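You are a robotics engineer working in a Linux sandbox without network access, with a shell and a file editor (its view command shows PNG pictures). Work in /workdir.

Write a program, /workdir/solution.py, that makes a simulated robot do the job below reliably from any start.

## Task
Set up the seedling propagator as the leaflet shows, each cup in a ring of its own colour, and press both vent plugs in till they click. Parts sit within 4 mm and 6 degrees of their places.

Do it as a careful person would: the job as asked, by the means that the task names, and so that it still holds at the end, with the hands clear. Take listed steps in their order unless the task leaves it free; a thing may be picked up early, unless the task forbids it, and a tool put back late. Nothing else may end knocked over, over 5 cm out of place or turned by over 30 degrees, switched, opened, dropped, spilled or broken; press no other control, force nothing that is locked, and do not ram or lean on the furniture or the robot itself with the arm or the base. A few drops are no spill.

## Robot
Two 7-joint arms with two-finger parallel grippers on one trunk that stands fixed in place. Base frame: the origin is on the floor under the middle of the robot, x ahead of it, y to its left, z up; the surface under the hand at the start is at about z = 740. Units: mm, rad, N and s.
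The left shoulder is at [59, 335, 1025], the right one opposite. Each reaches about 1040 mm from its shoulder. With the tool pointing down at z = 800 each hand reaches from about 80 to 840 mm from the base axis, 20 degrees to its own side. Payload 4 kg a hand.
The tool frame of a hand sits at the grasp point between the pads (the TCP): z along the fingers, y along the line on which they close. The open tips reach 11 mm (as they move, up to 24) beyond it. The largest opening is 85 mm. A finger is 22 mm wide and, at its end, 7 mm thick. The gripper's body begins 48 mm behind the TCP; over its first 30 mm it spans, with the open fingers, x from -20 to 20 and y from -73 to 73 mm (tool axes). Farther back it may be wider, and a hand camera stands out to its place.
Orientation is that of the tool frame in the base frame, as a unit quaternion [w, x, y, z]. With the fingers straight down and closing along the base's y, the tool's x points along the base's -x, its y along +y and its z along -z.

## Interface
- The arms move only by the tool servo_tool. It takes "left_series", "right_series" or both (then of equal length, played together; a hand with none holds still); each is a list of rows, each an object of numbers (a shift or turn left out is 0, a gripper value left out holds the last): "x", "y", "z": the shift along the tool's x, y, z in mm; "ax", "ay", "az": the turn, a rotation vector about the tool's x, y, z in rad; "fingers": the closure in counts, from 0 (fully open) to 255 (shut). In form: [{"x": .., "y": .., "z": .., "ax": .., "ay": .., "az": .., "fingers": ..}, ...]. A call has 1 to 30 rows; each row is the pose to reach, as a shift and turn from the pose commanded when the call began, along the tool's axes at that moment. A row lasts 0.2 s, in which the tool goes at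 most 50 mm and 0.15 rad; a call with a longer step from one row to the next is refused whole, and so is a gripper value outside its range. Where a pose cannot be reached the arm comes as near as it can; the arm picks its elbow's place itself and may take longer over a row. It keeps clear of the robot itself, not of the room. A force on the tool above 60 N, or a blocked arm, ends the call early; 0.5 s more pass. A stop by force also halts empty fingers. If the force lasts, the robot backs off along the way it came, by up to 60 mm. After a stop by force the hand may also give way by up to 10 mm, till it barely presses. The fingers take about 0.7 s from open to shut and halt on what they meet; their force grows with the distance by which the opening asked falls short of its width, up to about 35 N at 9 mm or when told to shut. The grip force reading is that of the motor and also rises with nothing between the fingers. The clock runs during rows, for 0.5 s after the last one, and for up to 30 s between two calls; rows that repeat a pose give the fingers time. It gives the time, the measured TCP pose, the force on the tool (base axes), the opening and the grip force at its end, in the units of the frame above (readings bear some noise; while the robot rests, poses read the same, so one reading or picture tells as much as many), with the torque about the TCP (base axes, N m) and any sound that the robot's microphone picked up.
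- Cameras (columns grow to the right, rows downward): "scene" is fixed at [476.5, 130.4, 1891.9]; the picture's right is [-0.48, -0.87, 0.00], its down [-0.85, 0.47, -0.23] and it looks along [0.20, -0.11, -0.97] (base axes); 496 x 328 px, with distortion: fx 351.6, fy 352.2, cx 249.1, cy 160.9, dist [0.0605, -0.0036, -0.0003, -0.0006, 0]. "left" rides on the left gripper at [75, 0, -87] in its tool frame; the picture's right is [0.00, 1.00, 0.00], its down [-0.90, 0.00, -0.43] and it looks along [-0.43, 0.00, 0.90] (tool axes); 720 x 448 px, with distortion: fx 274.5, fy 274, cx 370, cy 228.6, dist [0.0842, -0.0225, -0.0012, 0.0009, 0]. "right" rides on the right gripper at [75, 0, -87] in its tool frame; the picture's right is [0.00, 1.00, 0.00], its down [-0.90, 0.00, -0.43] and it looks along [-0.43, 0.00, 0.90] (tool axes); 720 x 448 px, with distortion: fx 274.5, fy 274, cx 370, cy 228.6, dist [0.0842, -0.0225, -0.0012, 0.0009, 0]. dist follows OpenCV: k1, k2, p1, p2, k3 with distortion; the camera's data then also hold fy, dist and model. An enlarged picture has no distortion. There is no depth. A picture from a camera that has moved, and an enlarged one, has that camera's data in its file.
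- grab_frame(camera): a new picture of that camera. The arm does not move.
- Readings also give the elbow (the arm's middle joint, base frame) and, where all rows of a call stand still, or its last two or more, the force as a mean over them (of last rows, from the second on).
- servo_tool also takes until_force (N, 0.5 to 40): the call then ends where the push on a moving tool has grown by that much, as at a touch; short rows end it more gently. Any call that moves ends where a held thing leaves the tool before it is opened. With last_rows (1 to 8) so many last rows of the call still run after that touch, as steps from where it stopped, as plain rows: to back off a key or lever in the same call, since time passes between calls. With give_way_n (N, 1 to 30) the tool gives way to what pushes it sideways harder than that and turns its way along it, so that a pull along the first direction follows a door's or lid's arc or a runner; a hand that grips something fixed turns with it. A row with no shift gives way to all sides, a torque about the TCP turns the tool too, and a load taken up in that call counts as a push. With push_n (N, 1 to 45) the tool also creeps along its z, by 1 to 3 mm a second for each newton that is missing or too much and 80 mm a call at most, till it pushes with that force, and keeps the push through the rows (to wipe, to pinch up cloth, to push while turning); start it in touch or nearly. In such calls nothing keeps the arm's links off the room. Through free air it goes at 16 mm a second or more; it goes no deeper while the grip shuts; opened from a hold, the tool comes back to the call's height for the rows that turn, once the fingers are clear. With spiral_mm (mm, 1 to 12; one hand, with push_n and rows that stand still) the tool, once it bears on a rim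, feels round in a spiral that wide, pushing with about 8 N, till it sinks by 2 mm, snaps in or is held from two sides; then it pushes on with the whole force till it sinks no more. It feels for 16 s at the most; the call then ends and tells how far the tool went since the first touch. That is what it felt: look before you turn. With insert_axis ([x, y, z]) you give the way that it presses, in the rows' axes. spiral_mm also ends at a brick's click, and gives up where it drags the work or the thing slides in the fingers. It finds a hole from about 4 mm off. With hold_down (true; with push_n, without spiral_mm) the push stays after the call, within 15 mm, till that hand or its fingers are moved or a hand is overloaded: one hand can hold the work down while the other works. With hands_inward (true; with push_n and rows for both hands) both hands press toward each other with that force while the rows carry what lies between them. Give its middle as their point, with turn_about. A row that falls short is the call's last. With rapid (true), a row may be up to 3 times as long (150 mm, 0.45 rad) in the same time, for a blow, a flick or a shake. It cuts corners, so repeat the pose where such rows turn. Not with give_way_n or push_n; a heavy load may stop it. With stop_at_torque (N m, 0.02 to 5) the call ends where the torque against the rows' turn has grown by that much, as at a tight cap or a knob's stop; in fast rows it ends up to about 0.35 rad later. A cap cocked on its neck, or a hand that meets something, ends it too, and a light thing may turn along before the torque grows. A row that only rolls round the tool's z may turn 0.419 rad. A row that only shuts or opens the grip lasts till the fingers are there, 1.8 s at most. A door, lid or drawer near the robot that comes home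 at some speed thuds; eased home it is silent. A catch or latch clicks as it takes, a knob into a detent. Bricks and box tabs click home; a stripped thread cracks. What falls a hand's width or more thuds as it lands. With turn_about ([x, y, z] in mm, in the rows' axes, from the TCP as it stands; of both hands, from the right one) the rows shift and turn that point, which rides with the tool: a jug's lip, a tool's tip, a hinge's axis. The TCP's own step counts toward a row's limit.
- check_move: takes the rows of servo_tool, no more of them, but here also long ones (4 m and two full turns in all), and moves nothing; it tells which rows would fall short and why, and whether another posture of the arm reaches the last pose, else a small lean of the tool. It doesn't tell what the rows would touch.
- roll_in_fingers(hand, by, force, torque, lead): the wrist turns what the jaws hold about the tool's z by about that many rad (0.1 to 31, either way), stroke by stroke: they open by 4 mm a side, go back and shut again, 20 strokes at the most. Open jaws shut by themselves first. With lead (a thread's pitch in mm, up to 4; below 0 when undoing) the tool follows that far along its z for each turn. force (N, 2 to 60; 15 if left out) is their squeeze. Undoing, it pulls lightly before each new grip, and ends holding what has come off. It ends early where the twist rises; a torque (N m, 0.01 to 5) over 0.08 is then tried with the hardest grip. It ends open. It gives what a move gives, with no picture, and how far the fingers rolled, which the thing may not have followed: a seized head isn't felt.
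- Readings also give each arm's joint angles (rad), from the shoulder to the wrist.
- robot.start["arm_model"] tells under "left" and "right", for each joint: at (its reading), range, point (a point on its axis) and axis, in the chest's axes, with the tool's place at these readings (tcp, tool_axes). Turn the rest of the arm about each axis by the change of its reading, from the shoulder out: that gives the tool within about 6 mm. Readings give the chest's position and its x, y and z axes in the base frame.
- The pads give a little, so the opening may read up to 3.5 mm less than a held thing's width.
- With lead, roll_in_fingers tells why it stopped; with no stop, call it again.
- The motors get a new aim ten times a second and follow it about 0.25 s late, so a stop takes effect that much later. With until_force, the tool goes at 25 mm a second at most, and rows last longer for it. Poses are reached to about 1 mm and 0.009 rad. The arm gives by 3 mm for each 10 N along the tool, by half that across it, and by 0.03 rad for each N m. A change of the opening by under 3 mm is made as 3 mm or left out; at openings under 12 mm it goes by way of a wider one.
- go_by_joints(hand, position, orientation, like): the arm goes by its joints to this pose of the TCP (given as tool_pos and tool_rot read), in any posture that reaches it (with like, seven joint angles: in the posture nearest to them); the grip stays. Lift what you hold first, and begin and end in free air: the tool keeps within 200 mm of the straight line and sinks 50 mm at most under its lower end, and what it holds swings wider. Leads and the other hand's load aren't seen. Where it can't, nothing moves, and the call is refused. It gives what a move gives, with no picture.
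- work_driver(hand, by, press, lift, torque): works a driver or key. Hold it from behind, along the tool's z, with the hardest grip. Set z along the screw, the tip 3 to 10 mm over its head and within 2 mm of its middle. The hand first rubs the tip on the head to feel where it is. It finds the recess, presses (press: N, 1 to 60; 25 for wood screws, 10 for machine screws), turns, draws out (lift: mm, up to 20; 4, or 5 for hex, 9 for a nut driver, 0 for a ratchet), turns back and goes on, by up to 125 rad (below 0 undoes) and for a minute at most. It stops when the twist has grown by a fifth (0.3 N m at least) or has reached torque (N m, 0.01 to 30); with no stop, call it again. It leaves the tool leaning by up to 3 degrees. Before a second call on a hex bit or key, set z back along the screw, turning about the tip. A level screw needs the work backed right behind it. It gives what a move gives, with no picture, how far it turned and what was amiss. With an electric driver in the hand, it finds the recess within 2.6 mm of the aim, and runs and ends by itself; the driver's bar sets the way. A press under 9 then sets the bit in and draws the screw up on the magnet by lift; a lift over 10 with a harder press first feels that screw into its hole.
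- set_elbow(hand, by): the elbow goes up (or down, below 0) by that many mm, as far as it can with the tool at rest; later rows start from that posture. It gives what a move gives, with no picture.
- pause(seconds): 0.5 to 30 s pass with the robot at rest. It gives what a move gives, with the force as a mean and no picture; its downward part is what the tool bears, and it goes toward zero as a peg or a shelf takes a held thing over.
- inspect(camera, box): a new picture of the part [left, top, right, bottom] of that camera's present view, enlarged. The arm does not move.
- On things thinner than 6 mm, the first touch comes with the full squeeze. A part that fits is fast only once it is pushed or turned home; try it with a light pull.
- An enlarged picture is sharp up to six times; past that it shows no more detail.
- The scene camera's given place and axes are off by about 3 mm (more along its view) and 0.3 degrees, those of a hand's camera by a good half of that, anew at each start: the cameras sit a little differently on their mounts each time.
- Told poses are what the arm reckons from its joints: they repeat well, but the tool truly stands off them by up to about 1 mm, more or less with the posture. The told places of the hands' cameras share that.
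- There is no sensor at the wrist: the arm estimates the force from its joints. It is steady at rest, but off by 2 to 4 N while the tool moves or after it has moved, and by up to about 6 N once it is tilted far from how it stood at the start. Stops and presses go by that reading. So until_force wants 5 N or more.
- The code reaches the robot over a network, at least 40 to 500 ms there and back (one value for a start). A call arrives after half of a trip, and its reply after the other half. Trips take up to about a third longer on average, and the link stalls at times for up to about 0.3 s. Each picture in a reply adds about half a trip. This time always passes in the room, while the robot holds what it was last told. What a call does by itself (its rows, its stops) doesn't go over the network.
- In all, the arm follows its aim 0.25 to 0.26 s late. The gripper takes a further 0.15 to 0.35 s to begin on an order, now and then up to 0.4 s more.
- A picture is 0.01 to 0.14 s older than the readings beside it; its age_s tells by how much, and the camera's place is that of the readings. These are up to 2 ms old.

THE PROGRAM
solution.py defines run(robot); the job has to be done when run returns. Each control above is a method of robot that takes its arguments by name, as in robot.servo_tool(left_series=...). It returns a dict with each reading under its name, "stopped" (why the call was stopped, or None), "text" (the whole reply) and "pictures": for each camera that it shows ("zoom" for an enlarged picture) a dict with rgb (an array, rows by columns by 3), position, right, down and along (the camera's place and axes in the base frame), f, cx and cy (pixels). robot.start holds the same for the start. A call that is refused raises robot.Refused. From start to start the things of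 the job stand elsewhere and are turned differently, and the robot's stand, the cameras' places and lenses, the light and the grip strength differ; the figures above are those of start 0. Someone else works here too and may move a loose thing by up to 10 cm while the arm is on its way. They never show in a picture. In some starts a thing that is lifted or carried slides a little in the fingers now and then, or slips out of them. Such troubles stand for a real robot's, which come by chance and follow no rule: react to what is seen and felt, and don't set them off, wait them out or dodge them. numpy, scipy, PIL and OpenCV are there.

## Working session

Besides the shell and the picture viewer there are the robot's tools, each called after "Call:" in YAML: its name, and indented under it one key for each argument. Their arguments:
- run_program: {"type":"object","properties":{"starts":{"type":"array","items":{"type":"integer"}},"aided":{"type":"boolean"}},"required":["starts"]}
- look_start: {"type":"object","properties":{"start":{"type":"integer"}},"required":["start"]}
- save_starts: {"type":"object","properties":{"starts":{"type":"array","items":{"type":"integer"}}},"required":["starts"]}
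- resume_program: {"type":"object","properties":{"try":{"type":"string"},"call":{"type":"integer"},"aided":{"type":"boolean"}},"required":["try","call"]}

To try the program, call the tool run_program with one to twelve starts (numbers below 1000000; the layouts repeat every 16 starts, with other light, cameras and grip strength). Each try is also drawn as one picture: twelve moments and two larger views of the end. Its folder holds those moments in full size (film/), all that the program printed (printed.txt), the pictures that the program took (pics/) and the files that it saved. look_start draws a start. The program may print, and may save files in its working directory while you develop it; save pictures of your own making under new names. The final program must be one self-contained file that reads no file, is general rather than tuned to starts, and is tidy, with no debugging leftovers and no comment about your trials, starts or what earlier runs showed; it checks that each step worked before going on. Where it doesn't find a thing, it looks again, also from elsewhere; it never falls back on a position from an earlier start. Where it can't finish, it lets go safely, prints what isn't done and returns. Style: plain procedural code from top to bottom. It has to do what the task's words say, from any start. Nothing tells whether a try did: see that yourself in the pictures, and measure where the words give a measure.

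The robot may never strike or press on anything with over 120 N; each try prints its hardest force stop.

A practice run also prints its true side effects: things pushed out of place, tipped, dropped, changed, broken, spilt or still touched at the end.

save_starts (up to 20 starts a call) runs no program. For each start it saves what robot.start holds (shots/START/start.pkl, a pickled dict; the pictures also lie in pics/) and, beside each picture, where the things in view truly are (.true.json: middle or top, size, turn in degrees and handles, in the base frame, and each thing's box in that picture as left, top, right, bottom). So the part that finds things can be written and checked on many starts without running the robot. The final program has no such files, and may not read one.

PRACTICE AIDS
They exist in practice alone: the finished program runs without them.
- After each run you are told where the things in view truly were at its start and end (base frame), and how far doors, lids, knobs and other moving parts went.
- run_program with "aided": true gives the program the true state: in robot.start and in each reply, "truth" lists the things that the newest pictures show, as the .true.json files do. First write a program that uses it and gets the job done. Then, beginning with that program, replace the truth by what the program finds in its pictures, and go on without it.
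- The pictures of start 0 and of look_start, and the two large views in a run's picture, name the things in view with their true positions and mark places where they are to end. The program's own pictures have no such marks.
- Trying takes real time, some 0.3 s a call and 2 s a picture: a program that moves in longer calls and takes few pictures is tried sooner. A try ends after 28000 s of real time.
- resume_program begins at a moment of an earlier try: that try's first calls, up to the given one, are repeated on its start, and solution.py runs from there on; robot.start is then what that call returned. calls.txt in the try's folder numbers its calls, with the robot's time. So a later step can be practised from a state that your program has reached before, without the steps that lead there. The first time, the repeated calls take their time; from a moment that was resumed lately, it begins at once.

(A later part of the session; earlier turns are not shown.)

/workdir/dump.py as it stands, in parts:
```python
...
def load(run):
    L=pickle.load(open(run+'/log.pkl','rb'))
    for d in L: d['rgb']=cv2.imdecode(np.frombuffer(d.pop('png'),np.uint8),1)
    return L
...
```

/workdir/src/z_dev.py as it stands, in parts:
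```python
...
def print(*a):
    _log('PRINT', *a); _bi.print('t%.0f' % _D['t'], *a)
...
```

```bash
cd /workdir; grep -n -B14 -m1 "no free way" runs/024_start89/log.txt | cut -c1-200; echo; grep -n -B6 -m1 "no free way" runs/024_start96/log.txt | cut -c1-200; echo; grep -n -B12 -A3 -m1 "fell short" runs/024_start111/log.txt | cut -c1-200; echo; grep -n -B16 -A16 "in the way of the leg" runs/024_start111/log.txt | cut -c1-200
```

```text
295-  #132 254 lower/feel_down/feel_down/move r [860.3, 4.2, 849.7] F[0.4, 0.5, 1.0] w44.4 el[445, -224, 1159] q[0.972, 0.848, -0.609]  
296-    FELT10 short 0.3 miss [-0.2 -0.6] cup true off [ 0. -1.] yaw 0 z 49 tilt 1
297-  #133 256 lower/touch_down/settle/move r [860.7, 5.1, 849.9] F[0.9, 1.5, 0.6] w44.4 el[443, -222, 1157] q[0.97, 0.86, -0.602]  
298-  #134 258 touch_down/feel_down/feel_down/move r [860.8, 5.0, 809.4] F[-1.4, 1.5, 2.0] w44.4 el[449, -220, 1141] q[0.986, 0.782, -0.661]  
299-    FELT4 short 1.0 miss [0.3 0.2] cup true off [1. 0.] yaw 0 z 9 tilt 0
300-  #135 260 let_go/fingers r [860.9, 5.0, 808.1] F[-0.4, 1.7, -0.2] w52.5 el[449, -220, 1141] q[0.986, 0.78, -0.663]  
301-  #136 261 let_go/move r [860.3, 5.2, 878.3] F[-0.6, 0.6, -1.0] w52.5 el[438, -219, 1171] q[0.927, 0.895, -0.578]  
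302-  #137 263 seated/travel/move r [831.1, -1.6, 919.3] F[0.7, 1.7, -0.4] w85.2 el[424, -243, 1218] q[0.958, 0.897, -0.651]  
303-  #138 pic 30 seated/look
304-    fit deck 0.71 [824.3   6.9 -89.9  38. ] err [1.3 0.9 0.1 0. ] tilt 0
305-    fit deck 0.71 [824.3   6.9 -89.9  38. ] err [1.3 0.9 0.1 0. ] tilt 0
306-    fit cup 0.65 [867.2   7.2 -89.9   9. ] err [1.2 1.2 0.  0. ] tilt 0
307-    fit cup 0.65 [867.2   7.3   0.    9. ] err [1.2 1.3 0.  0. ] tilt 0
308-PLAN red cup [642.5 -50.    0.    0. ] -> [866.2  73.  -89.9   9. ] effort 12.8 left [-30.9  40. ] [-46.8  40. ] 45 0.1s
309:PRINT Looking again, as there is no free way for the right hand

341-  #159 pic 34 seated/look
342-    fit deck 0.68 [770.5 -44.5 -89.7  38. ] err [-0.5 -0.5  0.3  0. ] tilt 0
343-    fit deck 0.68 [770.5 -44.5 -89.7  38. ] err [-0.5 -0.5  0.3  0. ] tilt 0
344-    fit cup 0.52 [811.9  20.  -89.7   9. ] err [-0.1 -1.   0.   0. ] tilt 0
345-    fit cup 0.52 [811.8  19.9   0.    9. ] err [-0.2 -1.1  0.   0. ] tilt 0
346-PLAN yellow cup [ 655. -455.    0.    0.] -> [ 812.8 -110.3  -89.7    9. ] effort 8.6 right [-10.4  35. ] [65.5 35. ] 45 0.1s
347:PRINT Looking again, as there is no free way for the left hand

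207-  #86 175 touch_down/feel_down/feel_down/move l [696.8, 51.5, 791.2] F[1.6, -1.0, 1.1] w14.8 el[226, -40, 1134] q[1.799, -0.695, -3.002] stopped in row 4 (left hand): the force on the tool changed
208-    FELT4 short 3.9 miss [0.1 0. ] leg true off [-1.5  0. ] yaw 0 z 4 tilt 0
209-  #87 176 let_go/fingers l [696.7, 51.5, 791.1] F[1.4, -0.7, 0.1] w23.7 el[226, -40, 1134] q[1.799, -0.693, -3.002]  
210-  #88 178 let_go/move l [697.2, 51.3, 860.9] F[0.0, -0.4, -1.9] w23.2 el[216, -36, 1160] q[1.89, -0.834, -3.056]  
211-  #89 180 seated/travel/move l [668.1, 47.6, 899.0] F[1.2, -0.6, 0.7] w85.3 el[186, -45, 1167] q[1.874, -0.934, -3.039]  
212-  #90 pic 17 seated/look
213-    fit base 0.71 [769.7 -46.3 -89.4   0. ] err [ 0.7 -0.3  0.6  0. ] tilt 0
214-    fit base 0.71 [769.7 -46.3 -89.4   0. ] err [ 0.7 -0.3  0.6  0. ] tilt 0
215-    fit leg 0.68 [705.6  52.4 -89.4   4. ] err [ 0.6 -0.6  0.   0. ] tilt 0
216-    fit leg 0.68 [705.7  52.4   0.    4. ] err [ 0.7 -0.6  0.   0. ] tilt 0
217-PLAN leg [625.  85.   0.   0.] -> [ 708.2 -145.9  -89.4    4. ] effort 9.0 right [33.9 30. ] [-5.1 30. ] 15 0.2s
218-  #91 182 make_room/park/travel/move l [668.2, 46.2, 1039.7] F[0.7, -0.4, -0.9] w85.3 el[233, -40, 1128] q[1.656, -1.538, -3.061]  [('left hand out of reach, approached as far as the arm can', 'ro
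219:PRINT Looking again, as the left hand did not get through: it fell short
220-  #92 186 survey/travel/move l [534.1, 353.2, 1018.9] F[1.0, -0.5, -0.1] w85.3 el[298, 59, 1242] q[1.826, -1.604, -1.918]  
221-  #93 pic 18 survey
222-  #94 189 survey/travel/move l [753.9, 352.3, 1048.7] F[0.1, -1.2, 0.0] w85.3 el[371, 106, 1200] q[1.426, -1.407, -2.22]  

244-  #111 240 pick/move l [617.2, 87.4, 819.3] F[2.1, -0.1, -0.2] w37.9 el[226, -49, 1099] q[1.304, -1.306, -2.026]  
245-  #112 242 pick/feel_down/feel_down/move l [617.4, 87.5, 783.5] F[1.1, 0.0, -0.5] w37.9 el[228, -51, 1075] q[1.216, -1.269, -1.991]  
246-    FELT10 short -0.2 miss [-0.2  0.1] 
247-  #113 pic 25 pick/look
248-    fit leg 0.54 [623.   84.3   0.    0. ] err [-1.  -0.7  0.   0. ] tilt 0
249-  #114 244 pick/fingers l [617.2, 86.7, 784.0] F[1.1, -0.6, -0.3] w14.8 el[227, -51, 1076] q[1.218, -1.271, -1.995]  
250-  #115 245 pick/move l [618.3, 87.0, 809.2] F[0.8, -1.2, -0.2] w14.8 el[226, -50, 1092] q[1.274, -1.292, -2.014]  
251-  #116 249 aim/hover/travel/move l [648.9, -130.1, 837.6] F[1.4, -0.7, -0.4] w14.8 el[189, -69, 1062] q[1.527, -1.218, -2.962]  
252-  #117 pic 26 aim/look
253-    fit leg 0.54 [ 654.8 -132.5    7.7   53.5] err [-0.2 -0.5  0.   0.5] tilt 1
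254-    fit base 0.70 [769.3 -46.8 -89.4   0. ] err [ 0.3 -0.8  0.6  0. ] tilt 0
255-    fit base 0.70 [769.3 -46.8 -89.4   0. ] err [ 0.3 -0.8  0.6  0. ] tilt 0
256-    fit socket 0.75 [ 707.3 -146.5  -89.4    0. ] err [ 0.8 -1.5  0.   0. ] tilt 0
257-  #118 251 lower/move l [693.4, -141.3, 837.8] F[0.4, -0.5, -0.2] w14.8 el[234, -48, 1078] q[1.628, -1.159, -3.061]  [('left hand out of reach, approached as far as the arm can', 'row 2 (row 2: jo
258-  #119 253 lower/feel_down/feel_down/move l [698.2, -145.4, 809.8] F[0.8, -0.5, -0.6] w14.8 el[238, -51, 1051] q[1.56, -1.138, -3.058]  [('left hand out of reach, approached as far as the arm can'
259-    FELT10 short 9.8 miss [-3.3 -1.3] leg true off [-2.5 -2. ] yaw 0 z 25 tilt 0
260:PRINT Looking again, as something is in the way of the leg
261-  #120 254 withdraw/travel/move l [698.2, -145.3, 836.8] F[0.4, -1.4, 0.9] w14.8 el[238, -48, 1077] q[1.634, -1.143, -3.067]  [('left hand out of reach, approached as far as the arm can', 'row 2 (
262-PRINT Setting the part down where it is: the left hand did not get through: it fell short
263-  #121 256 withdraw/feel_down/feel_down/move l [698.3, -145.4, 795.1] F[1.1, 0.8, 1.8] w14.8 el[238, -50, 1057] q[1.602, -1.084, -3.049] stopped in row 6 (left hand): the force on the tool changed
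264-    FELT10 short 11.1 miss [ 0.1 -0.1] leg true off [-2.5 -2. ] yaw 0 z 11 tilt 1
265-  #122 258 withdraw/let_go/fingers l [698.3, -145.3, 795.0] F[1.4, 0.9, 1.0] w23.2 el[238, -50, 1057] q[1.602, -1.084, -3.049]  
266-  #123 259 withdraw/let_go/move l [697.1, -144.7, 842.5] F[0.4, -1.5, -1.5] w23.2 el[237, -48, 1079] q[1.627, -1.159, -3.065]  [('left hand out of reach, approached as far as the arm can', 'row 3 
267-PRINT Looking again, as the left hand did not get through: it fell short
268-  #124 260 withdraw/fingers l [697.1, -145.1, 842.1] F[0.6, -1.0, -1.0] w31.2 el[238, -48, 1078] q[1.625, -1.157, -3.067]  
269-  #125 262 withdraw/move l [696.7, -145.2, 866.3] F[1.5, -0.6, -0.2] w31.2 el[238, -45, 1092] q[1.641, -1.19, -3.065]  [('left hand out of reach, approached as far as the arm can', 'row 2 (row 2: 
270-PRINT Looking again, as the left hand did not get through: it fell short
271-  #126 263 withdraw/fingers l [696.7, -145.3, 866.3] F[1.5, -0.6, -0.2] w39.2 el[238, -45, 1092] q[1.641, -1.19, -3.065]  
272-  #127 264 withdraw/move l [696.6, -144.2, 876.8] F[1.2, -1.3, -0.5] w39.2 el[241, -45, 1088] q[1.599, -1.236, -3.067]  [('left hand out of reach, approached as far as the arm can', 'row 1 (row 1:
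273-PRINT Looking again, as the left hand did not get through: it fell short
274-  #128 265 withdraw/fingers l [696.5, -144.3, 876.9] F[1.0, -1.4, -0.6] w47.2 el[240, -45, 1088] q[1.599, -1.236, -3.067]  
275-  #129 266 withdraw/move l [695.0, -145.6, 888.3] F[1.0, -1.0, -0.1] w47.2 el[238, -42, 1104] q[1.655, -1.222, -3.063]  [('left hand out of reach, approached as far as the arm can', 'row 1 (row 1:
276-PRINT Looking again, as the left hand did not get through: it fell short
```

```bash
cd /workdir && grep -h "^EXP dome" runs/024*/log.txt | sed 's/ base.*//' | awk '{print}' | cut -c10-120 | grep -v "ok True short [-012] .* kick [01].0" | head -50; grep -c "^EXP dome" runs/024*/log.txt; grep -h "TUCK" runs/024*/log.txt | sort | uniq -c
```

```text
runs/024_start111/log.txt:0
runs/024_start83/log.txt:0
runs/024_start85/log.txt:0
runs/024_start87/log.txt:0
runs/024_start89/log.txt:0
runs/024_start92/log.txt:0
runs/024_start93/log.txt:0
runs/024_start96/log.txt:0
      2     TUCK False
      4     TUCK True
```

```bash
cd /workdir && grep " l \[" runs/024_start111/log.txt | head -72 | sed 's/ F\[[^]]*\]//' | cut -c1-150; grep -B12 -A8 "TUCK False" runs/024*/log.txt | cut -c15-190
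```

```text
  #1 1 unfold l [512.0, 183.1, 1045.4] w85.3 el[247, 344, 1400] q[0.26, 1.421, 2.325]  
  #2 7 unfold/move l [480.2, 299.5, 1020.2] w85.3 el[183, 332, 1426] q[0.014, 1.251, 0.037]  
  #3 9 unfold/move l [480.6, 390.9, 1090.2] w85.3 el[50, 334, 1445] q[-0.122, 0.909, 0.272]  
  #7 20 survey/travel/move l [519.5, 310.0, 1019.4] w85.3 el[102, 335, 1442] q[0.07, 0.609, -0.112]  
  #9 23 survey/travel/move l [740.2, 310.1, 1049.9] w85.3 el[244, 332, 1403] q[0.106, 0.436, -0.119]  
  #11 27 survey/travel/move l [560.3, 19.6, 1020.5] w85.3 el[180, 204, 1407] q[0.38, 0.803, -0.923]  
  #13 31 make_room/park/travel/move l [480.1, 389.4, 1090.8] w85.3 el[47, 338, 1444] q[-0.084, 0.908, 0.229]  
  #44 107 examine/examine/travel/move l [494.3, 123.5, 892.2] w85.3 el[280, 261, 1376] q[2.047, 0.986, -2.639]  
  #46 110 pick/move l [526.6, 121.5, 816.0] w38.4 el[363, 234, 1301] q[2.262, 1.133, -2.759]  
  #47 113 pick/feel_down/feel_down/move l [526.3, 121.0, 782.2] w38.4 el[386, 217, 1265] q[2.332, 1.203, -2.827]  
  #49 114 pick/fingers l [526.4, 121.1, 782.2] w14.8 el[386, 217, 1265] q[2.332, 1.203, -2.827]  
  #50 116 pick/move l [526.4, 121.4, 806.9] w14.8 el[369, 229, 1291] q[2.281, 1.154, -2.78]  
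  #51 120 aim/hover/travel/move l [790.7, -93.2, 836.8] w14.8 el[426, 240, 1211] q[2.377, -0.244, -1.869]  
  #53 122 lower/move l [823.3, -133.4, 836.4] w14.8 el[422, 180, 1176] q[2.379, -0.396, -2.072]  
  #54 125 lower/feel_down/feel_down/move l [824.7, -132.4, 798.7] w14.8 el[435, 187, 1151] q[2.395, -0.356, -2.021]  
  #55 126 lower/touch_down/settle/move l [823.4, -133.5, 797.9] w14.8 el[434, 186, 1150] q[2.393, -0.353, -2.019]  
  #56 127 lower/touch_down/settle/move l [824.8, -132.4, 798.4] w14.8 el[434, 185, 1152] q[2.395, -0.349, -2.018]  
  #57 128 lower/touch_down/settle/move l [823.9, -132.6, 797.7] w14.8 el[436, 190, 1150] q[2.386, -0.339, -1.995]  
  #58 130 touch_down/feel_down/feel_down/move l [823.3, -132.9, 785.5] w14.8 el[437, 187, 1143] q[2.381, -0.34, -1.993]  
  #59 131 let_go/fingers l [823.3, -132.8, 785.4] w23.7 el[437, 187, 1143] q[2.381, -0.34, -1.993]  
  #60 133 let_go/move l [823.5, -133.5, 855.8] w23.7 el[418, 181, 1187] q[2.424, -0.429, -2.122]  
  #61 134 seated/travel/move l [805.4, -109.5, 895.8] w84.8 el[404, 206, 1232] q[2.424, -0.415, -2.087]  
  #63 140 examine/examine/travel/move l [620.6, 330.1, 893.1] w84.8 el[254, 322, 1397] q[2.182, -0.061, -2.183]  
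  #65 144 pick/move l [652.6, 329.4, 819.2] w37.7 el[326, 385, 1345] q[2.304, 0.19, -2.222]  
  #66 146 pick/feel_down/feel_down/move l [652.1, 328.0, 783.4] w37.7 el[354, 413, 1314] q[2.379, 0.318, -2.244]  
  #68 148 pick/fingers l [652.9, 327.9, 784.3] w14.8 el[352, 408, 1315] q[2.361, 0.305, -2.236]  
  #69 149 pick/move l [652.2, 328.5, 808.1] w14.8 el[335, 391, 1336] q[2.306, 0.222, -2.217]  
  #70 153 aim/hover/travel/move l [645.9, 40.1, 839.7] w14.8 el[172, -50, 1167] q[1.85, -0.745, -3.016]  
  #72 155 lower/move l [698.2, 51.5, 839.4] w14.8 el[221, -36, 1155] q[1.874, -0.785, -3.044]  
  #73 158 lower/feel_down/feel_down/move l [698.9, 51.4, 799.8] w14.8 el[227, -40, 1136] q[1.801, -0.714, -3.004]  
  #74 160 touch_down/feel_down/feel_down/move l [698.7, 51.4, 791.5] w14.8 el[229, -40, 1131] q[1.801, -0.71, -3.009] stopped in row 4 (left hand): th
  #75 161 lower/touch_down/move l [698.5, 51.6, 799.9] w14.8 el[227, -40, 1135] q[1.815, -0.721, -3.014]  
  #76 162 lower/touch_down/settle/move l [696.7, 50.7, 800.2] w14.8 el[224, -39, 1138] q[1.801, -0.709, -3.0]  
  #77 163 lower/touch_down/settle/move l [696.8, 52.6, 800.1] w14.8 el[225, -40, 1139] q[1.799, -0.707, -2.995]  
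  #78 164 lower/touch_down/settle/move l [696.8, 51.1, 800.9] w14.8 el[226, -40, 1137] q[1.817, -0.721, -3.014]  
  #79 166 touch_down/feel_down/feel_down/move l [696.8, 50.6, 791.3] w14.8 el[226, -42, 1132] q[1.801, -0.7, -3.009] stopped in row 4 (left hand): the
  #80 167 lower/touch_down/move l [697.0, 51.0, 800.9] w14.8 el[225, -40, 1137] q[1.817, -0.712, -3.014]  
  #81 168 lower/touch_down/settle/move l [699.7, 51.5, 799.7] w14.8 el[228, -38, 1139] q[1.801, -0.709, -3.002]  
  #82 169 lower/touch_down/settle/move l [700.9, 51.9, 800.1] w14.8 el[228, -39, 1135] q[1.819, -0.716, -3.018]  
  #83 170 lower/touch_down/settle/move l [700.1, 51.1, 800.4] w14.8 el[227, -40, 1135] q[1.819, -0.716, -3.019]  
  #84 172 touch_down/feel_down/feel_down/move l [700.5, 50.9, 797.6] w14.8 el[227, -39, 1134] q[1.817, -0.712, -3.019] stopped in row 4 (left hand): t
  #85 173 lower/touch_down/settle/move l [696.4, 51.5, 800.4] w14.8 el[227, -39, 1140] q[1.815, -0.716, -3.009]  
  #86 175 touch_down/feel_down/feel_down/move l [696.8, 51.5, 791.2] w14.8 el[226, -40, 1134] q[1.799, -0.695, -3.002] stopped in row 4 (left hand): t
  #87 176 let_go/fingers l [696.7, 51.5, 791.1] w23.7 el[226, -40, 1134] q[1.799, -0.693, -3.002]  
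  #88 178 let_go/move l [697.2, 51.3, 860.9] w23.2 el[216, -36, 1160] q[1.89, -0.834, -3.056]  
  #89 180 seated/travel/move l [668.1, 47.6, 899.0] w85.3 el[186, -45, 1167] q[1.874, -0.934, -3.039]  
  #91 182 make_room/park/travel/move l [668.2, 46.2, 1039.7] w85.3 el[233, -40, 1128] q[1.656, -1.538, -3.061]  [('left hand out of reach, approached 
  #92 186 survey/travel/move l [534.1, 353.2, 1018.9] w85.3 el[298, 59, 1242] q[1.826, -1.604, -1.918]  
  #94 189 survey/travel/move l [753.9, 352.3, 1048.7] w85.3 el[371, 106, 1200] q[1.426, -1.407, -2.22]  
  #96 193 survey/travel/move l [573.8, 62.6, 1018.8] w85.3 el[160, -59, 1151] q[1.742, -1.552, -2.749]  
  #98 197 make_room/park/travel/move l [481.5, 390.9, 1090.0] w85.3 el[239, 100, 1328] q[2.108, -1.562, -1.941]  
  #109 235 examine/examine/travel/move l [591.2, 101.7, 893.5] w85.3 el[206, -44, 1153] q[1.47, -1.374, -2.033]  
  #111 240 pick/move l [617.2, 87.4, 819.3] w37.9 el[226, -49, 1099] q[1.304, -1.306, -2.026]  
  #112 242 pick/feel_down/feel_down/move l [617.4, 87.5, 783.5] w37.9 el[228, -51, 1075] q[1.216, -1.269, -1.991]  
  #114 244 pick/fingers l [617.2, 86.7, 784.0] w14.8 el[227, -51, 1076] q[1.218, -1.271, -1.995]  
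  #115 245 pick/move l [618.3, 87.0, 809.2] w14.8 el[226, -50, 1092] q[1.274, -1.292, -2.014]  
  #116 249 aim/hover/travel/move l [648.9, -130.1, 837.6] w14.8 el[189, -69, 1062] q[1.527, -1.218, -2.962]  
  #118 251 lower/move l [693.4, -141.3, 837.8] w14.8 el[234, -48, 1078] q[1.628, -1.159, -3.061]  [('left hand out of reach, approached as far as the 
  #119 253 lower/feel_down/feel_down/move l [698.2, -145.4, 809.8] w14.8 el[238, -51, 1051] q[1.56, -1.138, -3.058]  [('left hand out of reach, approa
  #120 254 withdraw/travel/move l [698.2, -145.3, 836.8] w14.8 el[238, -48, 1077] q[1.634, -1.143, -3.067]  [('left hand out of reach, approached as f
  #121 256 withdraw/feel_down/feel_down/move l [698.3, -145.4, 795.1] w14.8 el[238, -50, 1057] q[1.602, -1.084, -3.049] stopped in row 6 (left hand): 
  #122 258 withdraw/let_go/fingers l [698.3, -145.3, 795.0] w23.2 el[238, -50, 1057] q[1.602, -1.084, -3.049]  
  #123 259 withdraw/let_go/move l [697.1, -144.7, 842.5] w23.2 el[237, -48, 1079] q[1.627, -1.159, -3.065]  [('left hand out of reach, approached as f
  #124 260 withdraw/fingers l [697.1, -145.1, 842.1] w31.2 el[238, -48, 1078] q[1.625, -1.157, -3.067]  
  #125 262 withdraw/move l [696.7, -145.2, 866.3] w31.2 el[238, -45, 1092] q[1.641, -1.19, -3.065]  [('left hand out of reach, approached as far as th
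  #126 263 withdraw/fingers l [696.7, -145.3, 866.3] w39.2 el[238, -45, 1092] q[1.641, -1.19, -3.065]  
  #127 264 withdraw/move l [696.6, -144.2, 876.8] w39.2 el[241, -45, 1088] q[1.599, -1.236, -3.067]  [('left hand out of reach, approached as far as t
  #128 265 withdraw/fingers l [696.5, -144.3, 876.9] w47.2 el[240, -45, 1088] q[1.599, -1.236, -3.067]  
  #129 266 withdraw/move l [695.0, -145.6, 888.3] w47.2 el[238, -42, 1104] q[1.655, -1.222, -3.063]  [('left hand out of reach, approached as far as t
  #130 267 withdraw/fingers l [695.0, -145.6, 887.9] w55.2 el[237, -44, 1104] q[1.648, -1.211, -3.054]  
  #131 268 withdraw/move l [694.3, -146.9, 896.8] w55.2 el[238, -41, 1110] q[1.656, -1.225, -3.054]  [('left hand out of reach, approached as far as t
  #132 269 withdraw/fingers l [694.2, -147.1, 896.8] w63.1 el[238, -41, 1110] q[1.656, -1.225, -3.054]  
87/log.txt-  #280 504 aim/hover/travel/move r [810.1, -35.5, 1007.7] F[-0.8, -0.3, -2.7] w60.0 el[307, -181, 1329] q[0.37, 0.346, -0.621]  
87/log.txt-  #281 505 aim/hover/travel/move r [812.7, -97.6, 975.7] F[1.0, 1.1, -4.9] w60.0 el[305, -161, 1321] q[0.365, 0.283, -0.778]  
87/log.txt-  #282 pic 58 aim/look
87/log.txt-    fit dome 0.50 [ 821.2  -96.3 -270.4  106.7] err [-2.8  0.7 -0.4  5.7] tilt 0
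87/log.txt-    fit base 0.50 [820.2 -97.1 -90.5   0. ] err [-2.8 -1.1 -0.5  0. ] tilt 0
87/log.txt-    fit base 0.37 [ 791.9 -168.1  -90.1    0. ] err [-31.1 -72.1  -0.1   0. ] tilt 0
87/log.txt-  #283 507 lower/move r [813.1, -99.3, 975.6] F[-0.9, -1.1, -3.8] w60.0 el[305, -164, 1323] q[0.365, 0.279, -0.775]  
87/log.txt-  #284 510 lower/feel_down/feel_down/move r [812.8, -99.3, 911.7] F[-1.3, 0.6, -3.0] w60.0 el[321, -135, 1291] q[0.347, 0.136, -0.841]  
87/log.txt-    FELT10 short 0.7 miss [-0.3  0.2] dome true off [ 1. -3.] yaw 0 z 36 tilt 0
87/log.txt-SLID clear dome 511.4 tool frame [1.3 0.2 0.2] world [ 1.  -0.1  0.9] tilt 3 at [826.0, -100.0, 836.0]
87/log.txt-  #285 511 lower/tuck_in/tuck_in r [810.8, -98.0, 904.2] F[-2.7, -1.5, 1.1] w60.0 el[311, -104, 1276] q[0.335, 0.063, -0.89]  
87/log.txt-  #286 513 lower/tuck_in/tuck_in r [808.2, -96.2, 904.0] F[-0.8, -0.4, -0.6] w60.0 el[309, -102, 1277] q[0.332, 0.063, -0.892] stopped in row 6 (right hand): the for
87/log.txt:    TUCK False
87/log.txt-  #287 514 lower/touch_down/move r [808.9, -96.3, 910.8] F[-0.3, -0.2, -3.1] w60.0 el[309, -112, 1284] q[0.33, 0.056, -0.887]  
87/log.txt-  #288 515 lower/touch_down/settle/move r [812.2, -99.7, 910.8] F[-1.4, 1.0, -1.6] w60.0 el[319, -131, 1290] q[0.346, 0.122, -0.85]  
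87/log.txt-  #289 516 lower/touch_down/settle/move r [813.1, -99.6, 911.3] F[-2.0, 1.1, -2.8] w60.0 el[320, -134, 1291] q[0.349, 0.143, -0.84]  
87/log.txt-  #290 517 touch_down/feel_down/feel_down/move r [813.3, -98.6, 904.6] F[-1.1, -0.4, -1.6] w60.0 el[323, -130, 1285] q[0.342, 0.122, -0.845] stopped in row 5 (right 
87/log.txt-    FELT4 short 18.6 miss [0.2 0.9] dome true off [ 2. -3.] yaw 0 z 30 tilt 0
87/log.txt-  #291 518 lower/touch_down/move r [813.0, -99.6, 910.2] F[0.4, -1.1, -1.8] w60.0 el[322, -137, 1291] q[0.344, 0.141, -0.834]  
87/log.txt-  #292 519 lower/touch_down/settle/move r [811.1, -99.3, 911.7] F[0.6, 0.0, -2.6] w60.0 el[318, -130, 1291] q[0.342, 0.127, -0.845]  
87/log.txt-  #293 520 lower/touch_down/settle/move r [811.4, -99.2, 911.3] F[0.0, -1.4, -3.3] w60.0 el[320, -133, 1290] q[0.346, 0.145, -0.836]  

92/log.txt-  #258 581 pick/move l [796.0, 227.9, 892.9] F[-0.8, 0.3, -2.2] w59.8 el[339, 166, 1294] q[0.646, -0.415, -1.011]  
92/log.txt-  #259 585 aim/hover/travel/move l [762.3, -144.7, 973.8] F[-0.2, 0.6, -2.1] w59.8 el[283, 53, 1248] q[0.749, 0.696, -1.29]  
92/log.txt-  #260 pic 54 aim/look
92/log.txt-    fit dome 0.69 [ 772.7 -144.6  -90.5  105.7] err [ 1.7  0.4 -0.5  1.7] tilt 1
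92/log.txt-    fit base 0.59 [ 772.4 -144.6  -89.7    0. ] err [ 1.4 -0.6  0.3  0. ] tilt 0
92/log.txt-    fit base 0.32 [ 768.6 -225.3  -91.8    0. ] err [ -2.4 -81.3  -1.8   0. ] tilt 0
92/log.txt-  #261 588 lower/move l [764.5, -143.7, 973.6] F[-1.3, 0.3, -2.6] w59.8 el[285, 53, 1247] q[0.747, 0.689, -1.304]  
92/log.txt-  #262 592 lower/feel_down/feel_down/move l [764.1, -143.7, 910.6] F[-1.1, 1.9, -0.9] w59.8 el[286, 32, 1217] q[0.773, 0.613, -1.415]  
92/log.txt-    FELT10 short 0.5 miss [-0.7  0.1] dome true off [3. 1.] yaw 1 z 41 tilt 0
92/log.txt-SLID clear dome 593.7 tool frame [-0.3  0.6 -0.1] world [-0.3 -0.6 -0.1] tilt 3 at [775.0, -145.0, 838.0]
92/log.txt-  #263 594 lower/tuck_in/tuck_in l [762.5, -142.9, 900.2] F[-0.2, 1.8, -0.5] w59.8 el[272, 19, 1213] q[0.82, 0.501, -1.567]  
92/log.txt-  #264 596 lower/tuck_in/tuck_in l [761.1, -140.5, 895.4] F[-0.9, 1.7, -0.3] w59.8 el[279, 25, 1214] q[0.796, 0.534, -1.513] stopped in row 7 (left hand): the force 
92/log.txt:    TUCK False
92/log.txt-  #265 598 lower/touch_down/move l [761.1, -140.9, 910.5] F[-1.6, 0.9, -0.4] w59.8 el[280, 28, 1218] q[0.785, 0.585, -1.456]  
92/log.txt-  #266 599 lower/touch_down/settle/move l [765.4, -143.2, 909.4] F[-1.2, 1.3, -1.2] w59.8 el[287, 32, 1217] q[0.771, 0.597, -1.415]  
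92/log.txt-  #267 601 lower/touch_down/settle/move l [764.1, -144.7, 910.0] F[-0.4, 1.8, -1.6] w59.8 el[286, 32, 1216] q[0.77, 0.6, -1.415]  
92/log.txt-  #268 602 lower/touch_down/settle/move l [764.6, -143.7, 910.7] F[-0.6, 1.0, -1.5] w59.8 el[288, 32, 1216] q[0.763, 0.609, -1.414]  
92/log.txt-  #269 604 touch_down/feel_down/feel_down/move l [764.5, -144.6, 896.5] F[-2.1, 1.7, 0.7] w59.8 el[282, 24, 1207] q[0.785, 0.56, -1.477] stopped in row 6 (left hand)
92/log.txt-    FELT4 short 11.4 miss [-0.3 -0.8] dome true off [ 3. -1.] yaw -1 z 27 tilt 1
92/log.txt-  #270 606 lower/touch_down/move l [764.9, -143.7, 909.8] F[-2.4, 1.0, -2.4] w59.8 el[285, 31, 1217] q[0.77, 0.592, -1.424]  
92/log.txt-  #271 608 lower/touch_down/settle/move l [762.8, -143.6, 910.5] F[-2.1, 0.8, -2.4] w59.8 el[283, 32, 1219] q[0.766, 0.586, -1.428]  
```

```bash
cd /workdir && cat > src/t26.py <<'E'
import re,glob,sys,numpy as np
for f in sorted(g for a in sys.argv[1:] for g in glob.glob('runs/%s*/log.txt'%a)):
    out=[]
    for h,s in (('l',1),('r',-1)):
        Q=np.array([[float(v) for v in (m[1]+','+m[2]).split(',')] for l in open(f) for m in [re.search(r' %s \[.*el\[(.*?)\] q\[(.*?)\]'%h,l)] if m][3:])
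        if len(Q)==0: continue
        fl=(Q[:,4]<-0.1)&(abs(Q[:,3])>1.6)
        out.append('%s q5 %.1f q7 %.2f flipped %d elbow in %d low %d'%(h,abs(Q[:,3]).max(),abs(Q[:,5]).max(),fl.sum(),(Q[:,1]*s).min(),Q[:,2].min()))
    print(f[5:-8],' | '.join(out))
E
python3 src/t26.py 015 016 022 024; python3 - <<'E'
import pickle
s=pickle.load(open('/workdir/shots/0/start.pkl','rb')); m=s['arm_model']['left']
for k,v in m.items(): print(k,v)
E
```

```text
015_start32 l q5 0.8 q7 1.35 flipped 0 elbow in 34 low 1147 | r q5 0.5 q7 1.13 flipped 0 elbow in 76 low 1144
015_start33 l q5 1.1 q7 1.54 flipped 0 elbow in -33 low 1140 | r q5 0.9 q7 1.25 flipped 0 elbow in 80 low 1101
015_start34 l q5 0.7 q7 1.45 flipped 0 elbow in 54 low 1170 | r q5 0.6 q7 1.16 flipped 0 elbow in 50 low 1139
015_start35 l q5 1.1 q7 1.42 flipped 0 elbow in 59 low 1112 | r q5 0.7 q7 1.34 flipped 0 elbow in 62 low 1132
015_start36 l q5 0.8 q7 0.97 flipped 0 elbow in -7 low 1180 | r q5 1.1 q7 1.27 flipped 0 elbow in 75 low 1070
015_start37 l q5 2.2 q7 1.88 flipped 7 elbow in -14 low 1146 | r q5 1.0 q7 1.50 flipped 0 elbow in 84 low 1185
015_start39 l q5 1.4 q7 2.18 flipped 0 elbow in 27 low 1136 | r q5 2.4 q7 2.20 flipped 0 elbow in 54 low 1049
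015_start45 l q5 1.0 q7 1.25 flipped 0 elbow in 38 low 1143 | r q5 1.1 q7 1.01 flipped 0 elbow in 58 low 1169
016_start38 l q5 0.9 q7 1.12 flipped 0 elbow in 70 low 1345 | r q5 0.9 q7 1.55 flipped 0 elbow in 49 low 1069
016_start40 l q5 1.0 q7 0.94 flipped 0 elbow in 59 low 1140 | r q5 1.1 q7 1.34 flipped 0 elbow in -34 low 1095
016_start41 l q5 1.4 q7 1.55 flipped 0 elbow in 25 low 1115 | r q5 1.1 q7 1.34 flipped 0 elbow in 24 low 1119
016_start42 l q5 2.6 q7 1.93 flipped 0 elbow in 2 low 1114 | r q5 1.1 q7 1.02 flipped 0 elbow in 66 low 1348
016_start43 l q5 1.0 q7 1.56 flipped 0 elbow in 46 low 1120 | r q5 0.7 q7 1.23 flipped 0 elbow in 49 low 1108
016_start44 l q5 0.7 q7 0.86 flipped 0 elbow in -68 low 1144 | r q5 0.5 q7 1.32 flipped 0 elbow in 7 low 1106
016_start45 l q5 1.1 q7 1.49 flipped 0 elbow in 31 low 1040 | r q5 0.4 q7 0.99 flipped 0 elbow in 39 low 1171
016_start46 l q5 0.7 q7 1.32 flipped 0 elbow in 70 low 1163 | r q5 1.6 q7 2.00 flipped 0 elbow in 73 low 1074
016_start47 l q5 0.9 q7 1.33 flipped 0 elbow in 37 low 1145 | r q5 0.5 q7 1.01 flipped 0 elbow in 109 low 1125
016_start48 l q5 0.9 q7 1.31 flipped 0 elbow in -21 low 1177 | r q5 0.7 q7 1.13 flipped 0 elbow in 28 low 1146
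016_start49 l q5 0.8 q7 1.44 flipped 0 elbow in 13 low 1151 | r q5 0.8 q7 1.19 flipped 0 elbow in 84 low 1110
016_start50 l q5 0.8 q7 1.47 flipped 0 elbow in 27 low 1174 | r q5 0.6 q7 1.18 flipped 0 elbow in 49 low 1118
022_start63 l q5 1.2 q7 1.52 flipped 0 elbow in 71 low 1115 | r q5 0.4 q7 1.20 flipped 0 elbow in 103 low 1155
022_start64 l q5 0.7 q7 1.24 flipped 0 elbow in 77 low 1180 | r q5 0.4 q7 1.10 flipped 0 elbow in 29 low 1140
022_start65 l q5 1.0 q7 1.44 flipped 0 elbow in 10 low 1155 | r q5 0.9 q7 1.28 flipped 0 elbow in 85 low 1112
022_start66 l q5 0.7 q7 1.41 flipped 0 elbow in 45 low 1168 | r q5 0.9 q7 1.38 flipped 0 elbow in 48 low 1110
022_start67 l q5 1.2 q7 0.83 flipped 0 elbow in 31 low 1147 | r q5 1.1 q7 0.98 flipped 0 elbow in 55 low 1277
022_start68 l q5 0.5 q7 0.96 flipped 0 elbow in 3 low 1185 | r q5 0.5 q7 0.81 flipped 0 elbow in 53 low 1170
022_start73 l q5 1.5 q7 1.76 flipped 0 elbow in 25 low 1115 | r q5 0.5 q7 1.03 flipped 0 elbow in 80 low 1153
022_start75 l q5 0.9 q7 1.50 flipped 0 elbow in 31 low 1137 | r q5 1.2 q7 1.62 flipped 0 elbow in 86 low 1053
022_start76 l q5 2.3 q7 2.07 flipped 0 elbow in -55 low 1113 | r q5 0.7 q7 1.15 flipped 0 elbow in 58 low 1090
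022_start79 l q5 1.1 q7 0.91 flipped 0 elbow in 38 low 1112 | r q5 1.0 q7 0.97 flipped 0 elbow in 104 low 1178
024_start111 l q5 2.4 q7 3.07 flipped 54 elbow in -69 low 1051 | r q5 0.5 q7 0.97 flipped 0 elbow in 247 low 1159
024_start83 l q5 0.8 q7 1.05 flipped 0 elbow in 57 low 1130 | r q5 1.1 q7 1.38 flipped 0 elbow in -34 low 1099
024_start85 l q5 0.8 q7 1.66 flipped 0 elbow in 21 low 1117 | r q5 1.2 q7 1.43 flipped 0 elbow in 90 low 1182
024_start87 l q5 0.4 q7 0.92 flipped 0 elbow in 34 low 1170 | r q5 2.2 q7 2.00 flipped 0 elbow in -24 low 1035
024_start89 l q5 0.5 q7 0.92 flipped 0 elbow in 92 low 1076 | r q5 2.3 q7 2.09 flipped 0 elbow in 17 low 1037
024_start92 l q5 0.8 q7 1.57 flipped 0 elbow in -29 low 1084 | r q5 2.6 q7 2.54 flipped 18 elbow in 55 low 1093
024_start93 l q5 0.7 q7 1.69 flipped 0 elbow in 57 low 1059 | r q5 0.5 q7 1.06 flipped 0 elbow in 84 low 1175
024_start96 l q5 2.2 q7 2.99 flipped 0 elbow in -87 low 1057 | r q5 2.2 q7 1.96 flipped 0 elbow in 1 low 1134
at [-0.15865, 0.57194, -0.784, 1.47009, 0.41155, 1.26903, 2.47313]
range [[-3.05433, 3.05433], [-2.19911, 2.19911], [-3.05433, 3.05433], [0.03491, 2.53073], [-3.05433, 3.05433], [-2.04204, 2.04204], [-3.05433, 3.05433]]
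point [[60.0, 330.0, -128.4], [59.2, 335.3, 0.0], [170.6, 359.6, 176.9], [280.0, 372.5, 356.2], [433.2, 244.2, 296.8], [512.5, 181.4, 265.4], [512.5, 181.2, 97.9]]
axis [[0.0, 0.0, -1.0], [-0.1581, 0.9874, 0.0], [0.5345, 0.0855, 0.8409], [0.4744, 0.793, -0.3822], [0.7497, -0.5915, -0.2968], [0.6193, 0.7851, -0.0002], [0.0002, -0.0004, -1.0]]
slides [False, False, False, False, False, False, False]
tcp [512.5, 181.1, -44.1]
tool_axes [[-1.0, -0.0005, -0.0002], [-0.0005, 1.0, -0.0004], [0.0002, -0.0004, -1.0]]
```

```bash
cd /workdir && grep -B10 -m1 "not between" runs/024_start83/log.txt | sed 's/ F\[[^]]*\]//' | cut -c1-130;  grep -B10 -m1 "not between" runs/024_start85/log.txt | sed 's/ F\[[^]]*\]//'| cut -c1-130; grep -h "FELT10.*dome\|FELT4.*dome" runs/024*/log.txt | cut -c1-90; grep -h "EXAMINED False" runs/024*/log.txt | head;  grep -h EXAMINED runs/024*/log.txt | awk '{print $3, $NF}' | sort | awk '!s[$1]++'; grep -h "FELT4.*plug" runs/024*/log.txt | cut -c1-90
```

```text
  #199 381 examine/examine/travel/move r [601.6, -93.4, 909.6] w85.2 el[236, -232, 1394] q[-0.408, 0.145, 0.351]  
  #200 pic 45 examine/examine/look
    fit cup 0.69 [634.8 -80.    0.    0. ] err [1.8 2.  0.  0. ] tilt 0
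    fit cup 0.69 [634.8 -80.    0.    0. ] err [1.8 2.  0.  0. ] tilt 0
    EXAMINED True cup white [634.8 -80.    0.    0. ] 1.00
  #201 384 pick/move r [628.5, -83.1, 857.1] w63.2 el[289, -223, 1361] q[-0.414, 0.042, 0.368]  
  #202 387 pick/feel_down/feel_down/move r [628.9, -82.9, 800.1] w63.2 el[330, -221, 1329] q[-0.387, -0.12, 0.367]  
    FELT10 short 0.3 miss [ 0.2 -0.4] 
  #203 pic 46 pick/look
    fit cup 0.05 [631.9 -76.1   0.    0. ] err [ 55.9 -29.1   0.    0. ] tilt 1
PRINT Looking again, as the cup is not between the fingers
  #249 490 examine/examine/travel/move l [853.7, 287.3, 998.8] w85.3 el[346, 291, 1331] q[0.387, 0.466, -0.571]  
  #250 pic 57 examine/examine/look
    fit dome 0.72 [ 937.9  299.2 -172.     0. ] err [-1.1 -1.8  0.   0. ] tilt 0
    fit dome 0.72 [ 937.9  299.2 -172.     0. ] err [-1.1 -1.8  0.   0. ] tilt 0
    EXAMINED True dome None [ 937.9  299.2 -172.     0. ] 0.91
  #251 493 pick/move l [922.4, 297.3, 904.0] w31.7 el[417, 297, 1244] q[0.363, 0.436, -0.513]  
  #252 495 pick/feel_down/feel_down/move l [921.9, 297.6, 873.6] w31.7 el[425, 291, 1231] q[0.365, 0.375, -0.541]  
    FELT10 short -0.0 miss [-0.6  0.6] 
  #253 pic 58 pick/look
    fit dome 0.07 [ 941.1  294.9 -170.7    0. ] err [-29.9 -82.1   1.3   0. ] tilt 0
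PRINT Looking again, as the dome is not between the fingers
    FELT10 short 0.1 miss [ 0.2 -0.5] dome true off [1. 0.] yaw 0 z 41 tilt 0
    FELT4 short 0.8 miss [-0.1  0.6] dome true off [1. 0.] yaw 0 z 18 tilt 0
    FELT4 short 1.6 miss [0.5 0.4] dome true off [-114.  395.] yaw 0 z 0 tilt 0
    FELT10 short -0.7 miss [-0.2  0.3] dome true off [0. 0.] yaw 0 z 41 tilt 0
    FELT4 short 1.7 miss [0.8 0.1] dome true off [1. 0.] yaw 0 z 18 tilt 0
    FELT4 short 0.8 miss [0.4 0.6] dome true off [-111.  371.] yaw 59 z 0 tilt 0
    FELT10 short 0.7 miss [-0.3  0.2] dome true off [ 1. -3.] yaw 0 z 36 tilt 0
    FELT4 short 18.6 miss [0.2 0.9] dome true off [ 2. -3.] yaw 0 z 30 tilt 0
    FELT4 short 17.8 miss [-0.2 -1.1] dome true off [-1. -5.] yaw 0 z 29 tilt 0
    FELT4 short 18.7 miss [-0.2  0.3] dome true off [ 4. -3.] yaw 0 z 30 tilt 0
    FELT4 short 17.8 miss [-0.5 -0.3] dome true off [ 2. -2.] yaw 0 z 28 tilt 1
    FELT4 short 18.5 miss [0.4 0.7] dome true off [ 2. -5.] yaw 0 z 29 tilt 0
    FELT4 short 6.8 miss [0.5 0.5] dome true off [0. 0.] yaw 0 z 18 tilt 0
    FELT10 short 0.5 miss [-0.7  0.1] dome true off [3. 1.] yaw 1 z 41 tilt 0
    FELT4 short 11.4 miss [-0.3 -0.8] dome true off [ 3. -1.] yaw -1 z 27 tilt 1
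    FELT4 short 1.5 miss [0.5 0. ] dome true off [1. 0.] yaw -1 z 18 tilt 0
    FELT4 short 1.2 miss [0.3 0.1] dome true off [-138.  341.] yaw 0 z 0 tilt 0
    FELT10 short -0.9 miss [-0.5  0.2] dome true off [1. 0.] yaw 0 z 41 tilt 0
    FELT4 short 1.2 miss [ 0.3 -1.1] dome true off [ 2. -1.] yaw 0 z 18 tilt 0
    FELT10 short -0.4 miss [0.2 0.2] dome true off [ 1. -1.] yaw 0 z 41 tilt 0
    FELT4 short 1.0 miss [ 0.4 -0.8] dome true off [ 1. -2.] yaw 0 z 18 tilt 0
cup 0.91
deck 0.75
dome 0.77
leg 0.90
plug 0.77
    FELT4 short 1.2 miss [ 0.2 -0.1] plug true off [1. 0.] yaw 0 z 125 tilt 0
    FELT4 short 1.3 miss [0.4 0.2] plug true off [ 0. -1.] yaw 0 z 125 tilt 1
    FELT4 short 1.0 miss [-0.6  0. ] plug true off [-1.  0.] yaw 0 z 125 tilt 1
    FELT4 short 1.5 miss [-0.2  0.4] plug true off [1. 0.] yaw 0 z 125 tilt 0
    FELT4 short 1.3 miss [-0.   0.4] plug true off [0. 1.] yaw 0 z 125 tilt 0
    FELT4 short 1.4 miss [0.3 0.3] plug true off [0. 0.] yaw 0 z 125 tilt 0
    FELT4 short 1.3 miss [-0.2 -0.1] plug true off [0. 0.] yaw 0 z 125 tilt 0
    FELT4 short 1.0 miss [-0.1 -0.2] plug true off [ 0.7 -0. ] yaw 0 z 125 tilt 0
    FELT4 short 1.0 miss [-0.  -0.7] plug true off [0. 0.] yaw 0 z 125 tilt 1
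    FELT4 short 1.3 miss [-0.2 -0.4] plug true off [0. 0.] yaw 0 z 125 tilt 0
    FELT4 short 1.2 miss [ 0.6 -0.5] plug true off [-1.  0.] yaw 0 z 125 tilt 0
    FELT4 short 1.3 miss [0.3 0.2] plug true off [0. 0.] yaw 0 z 125 tilt 1
```

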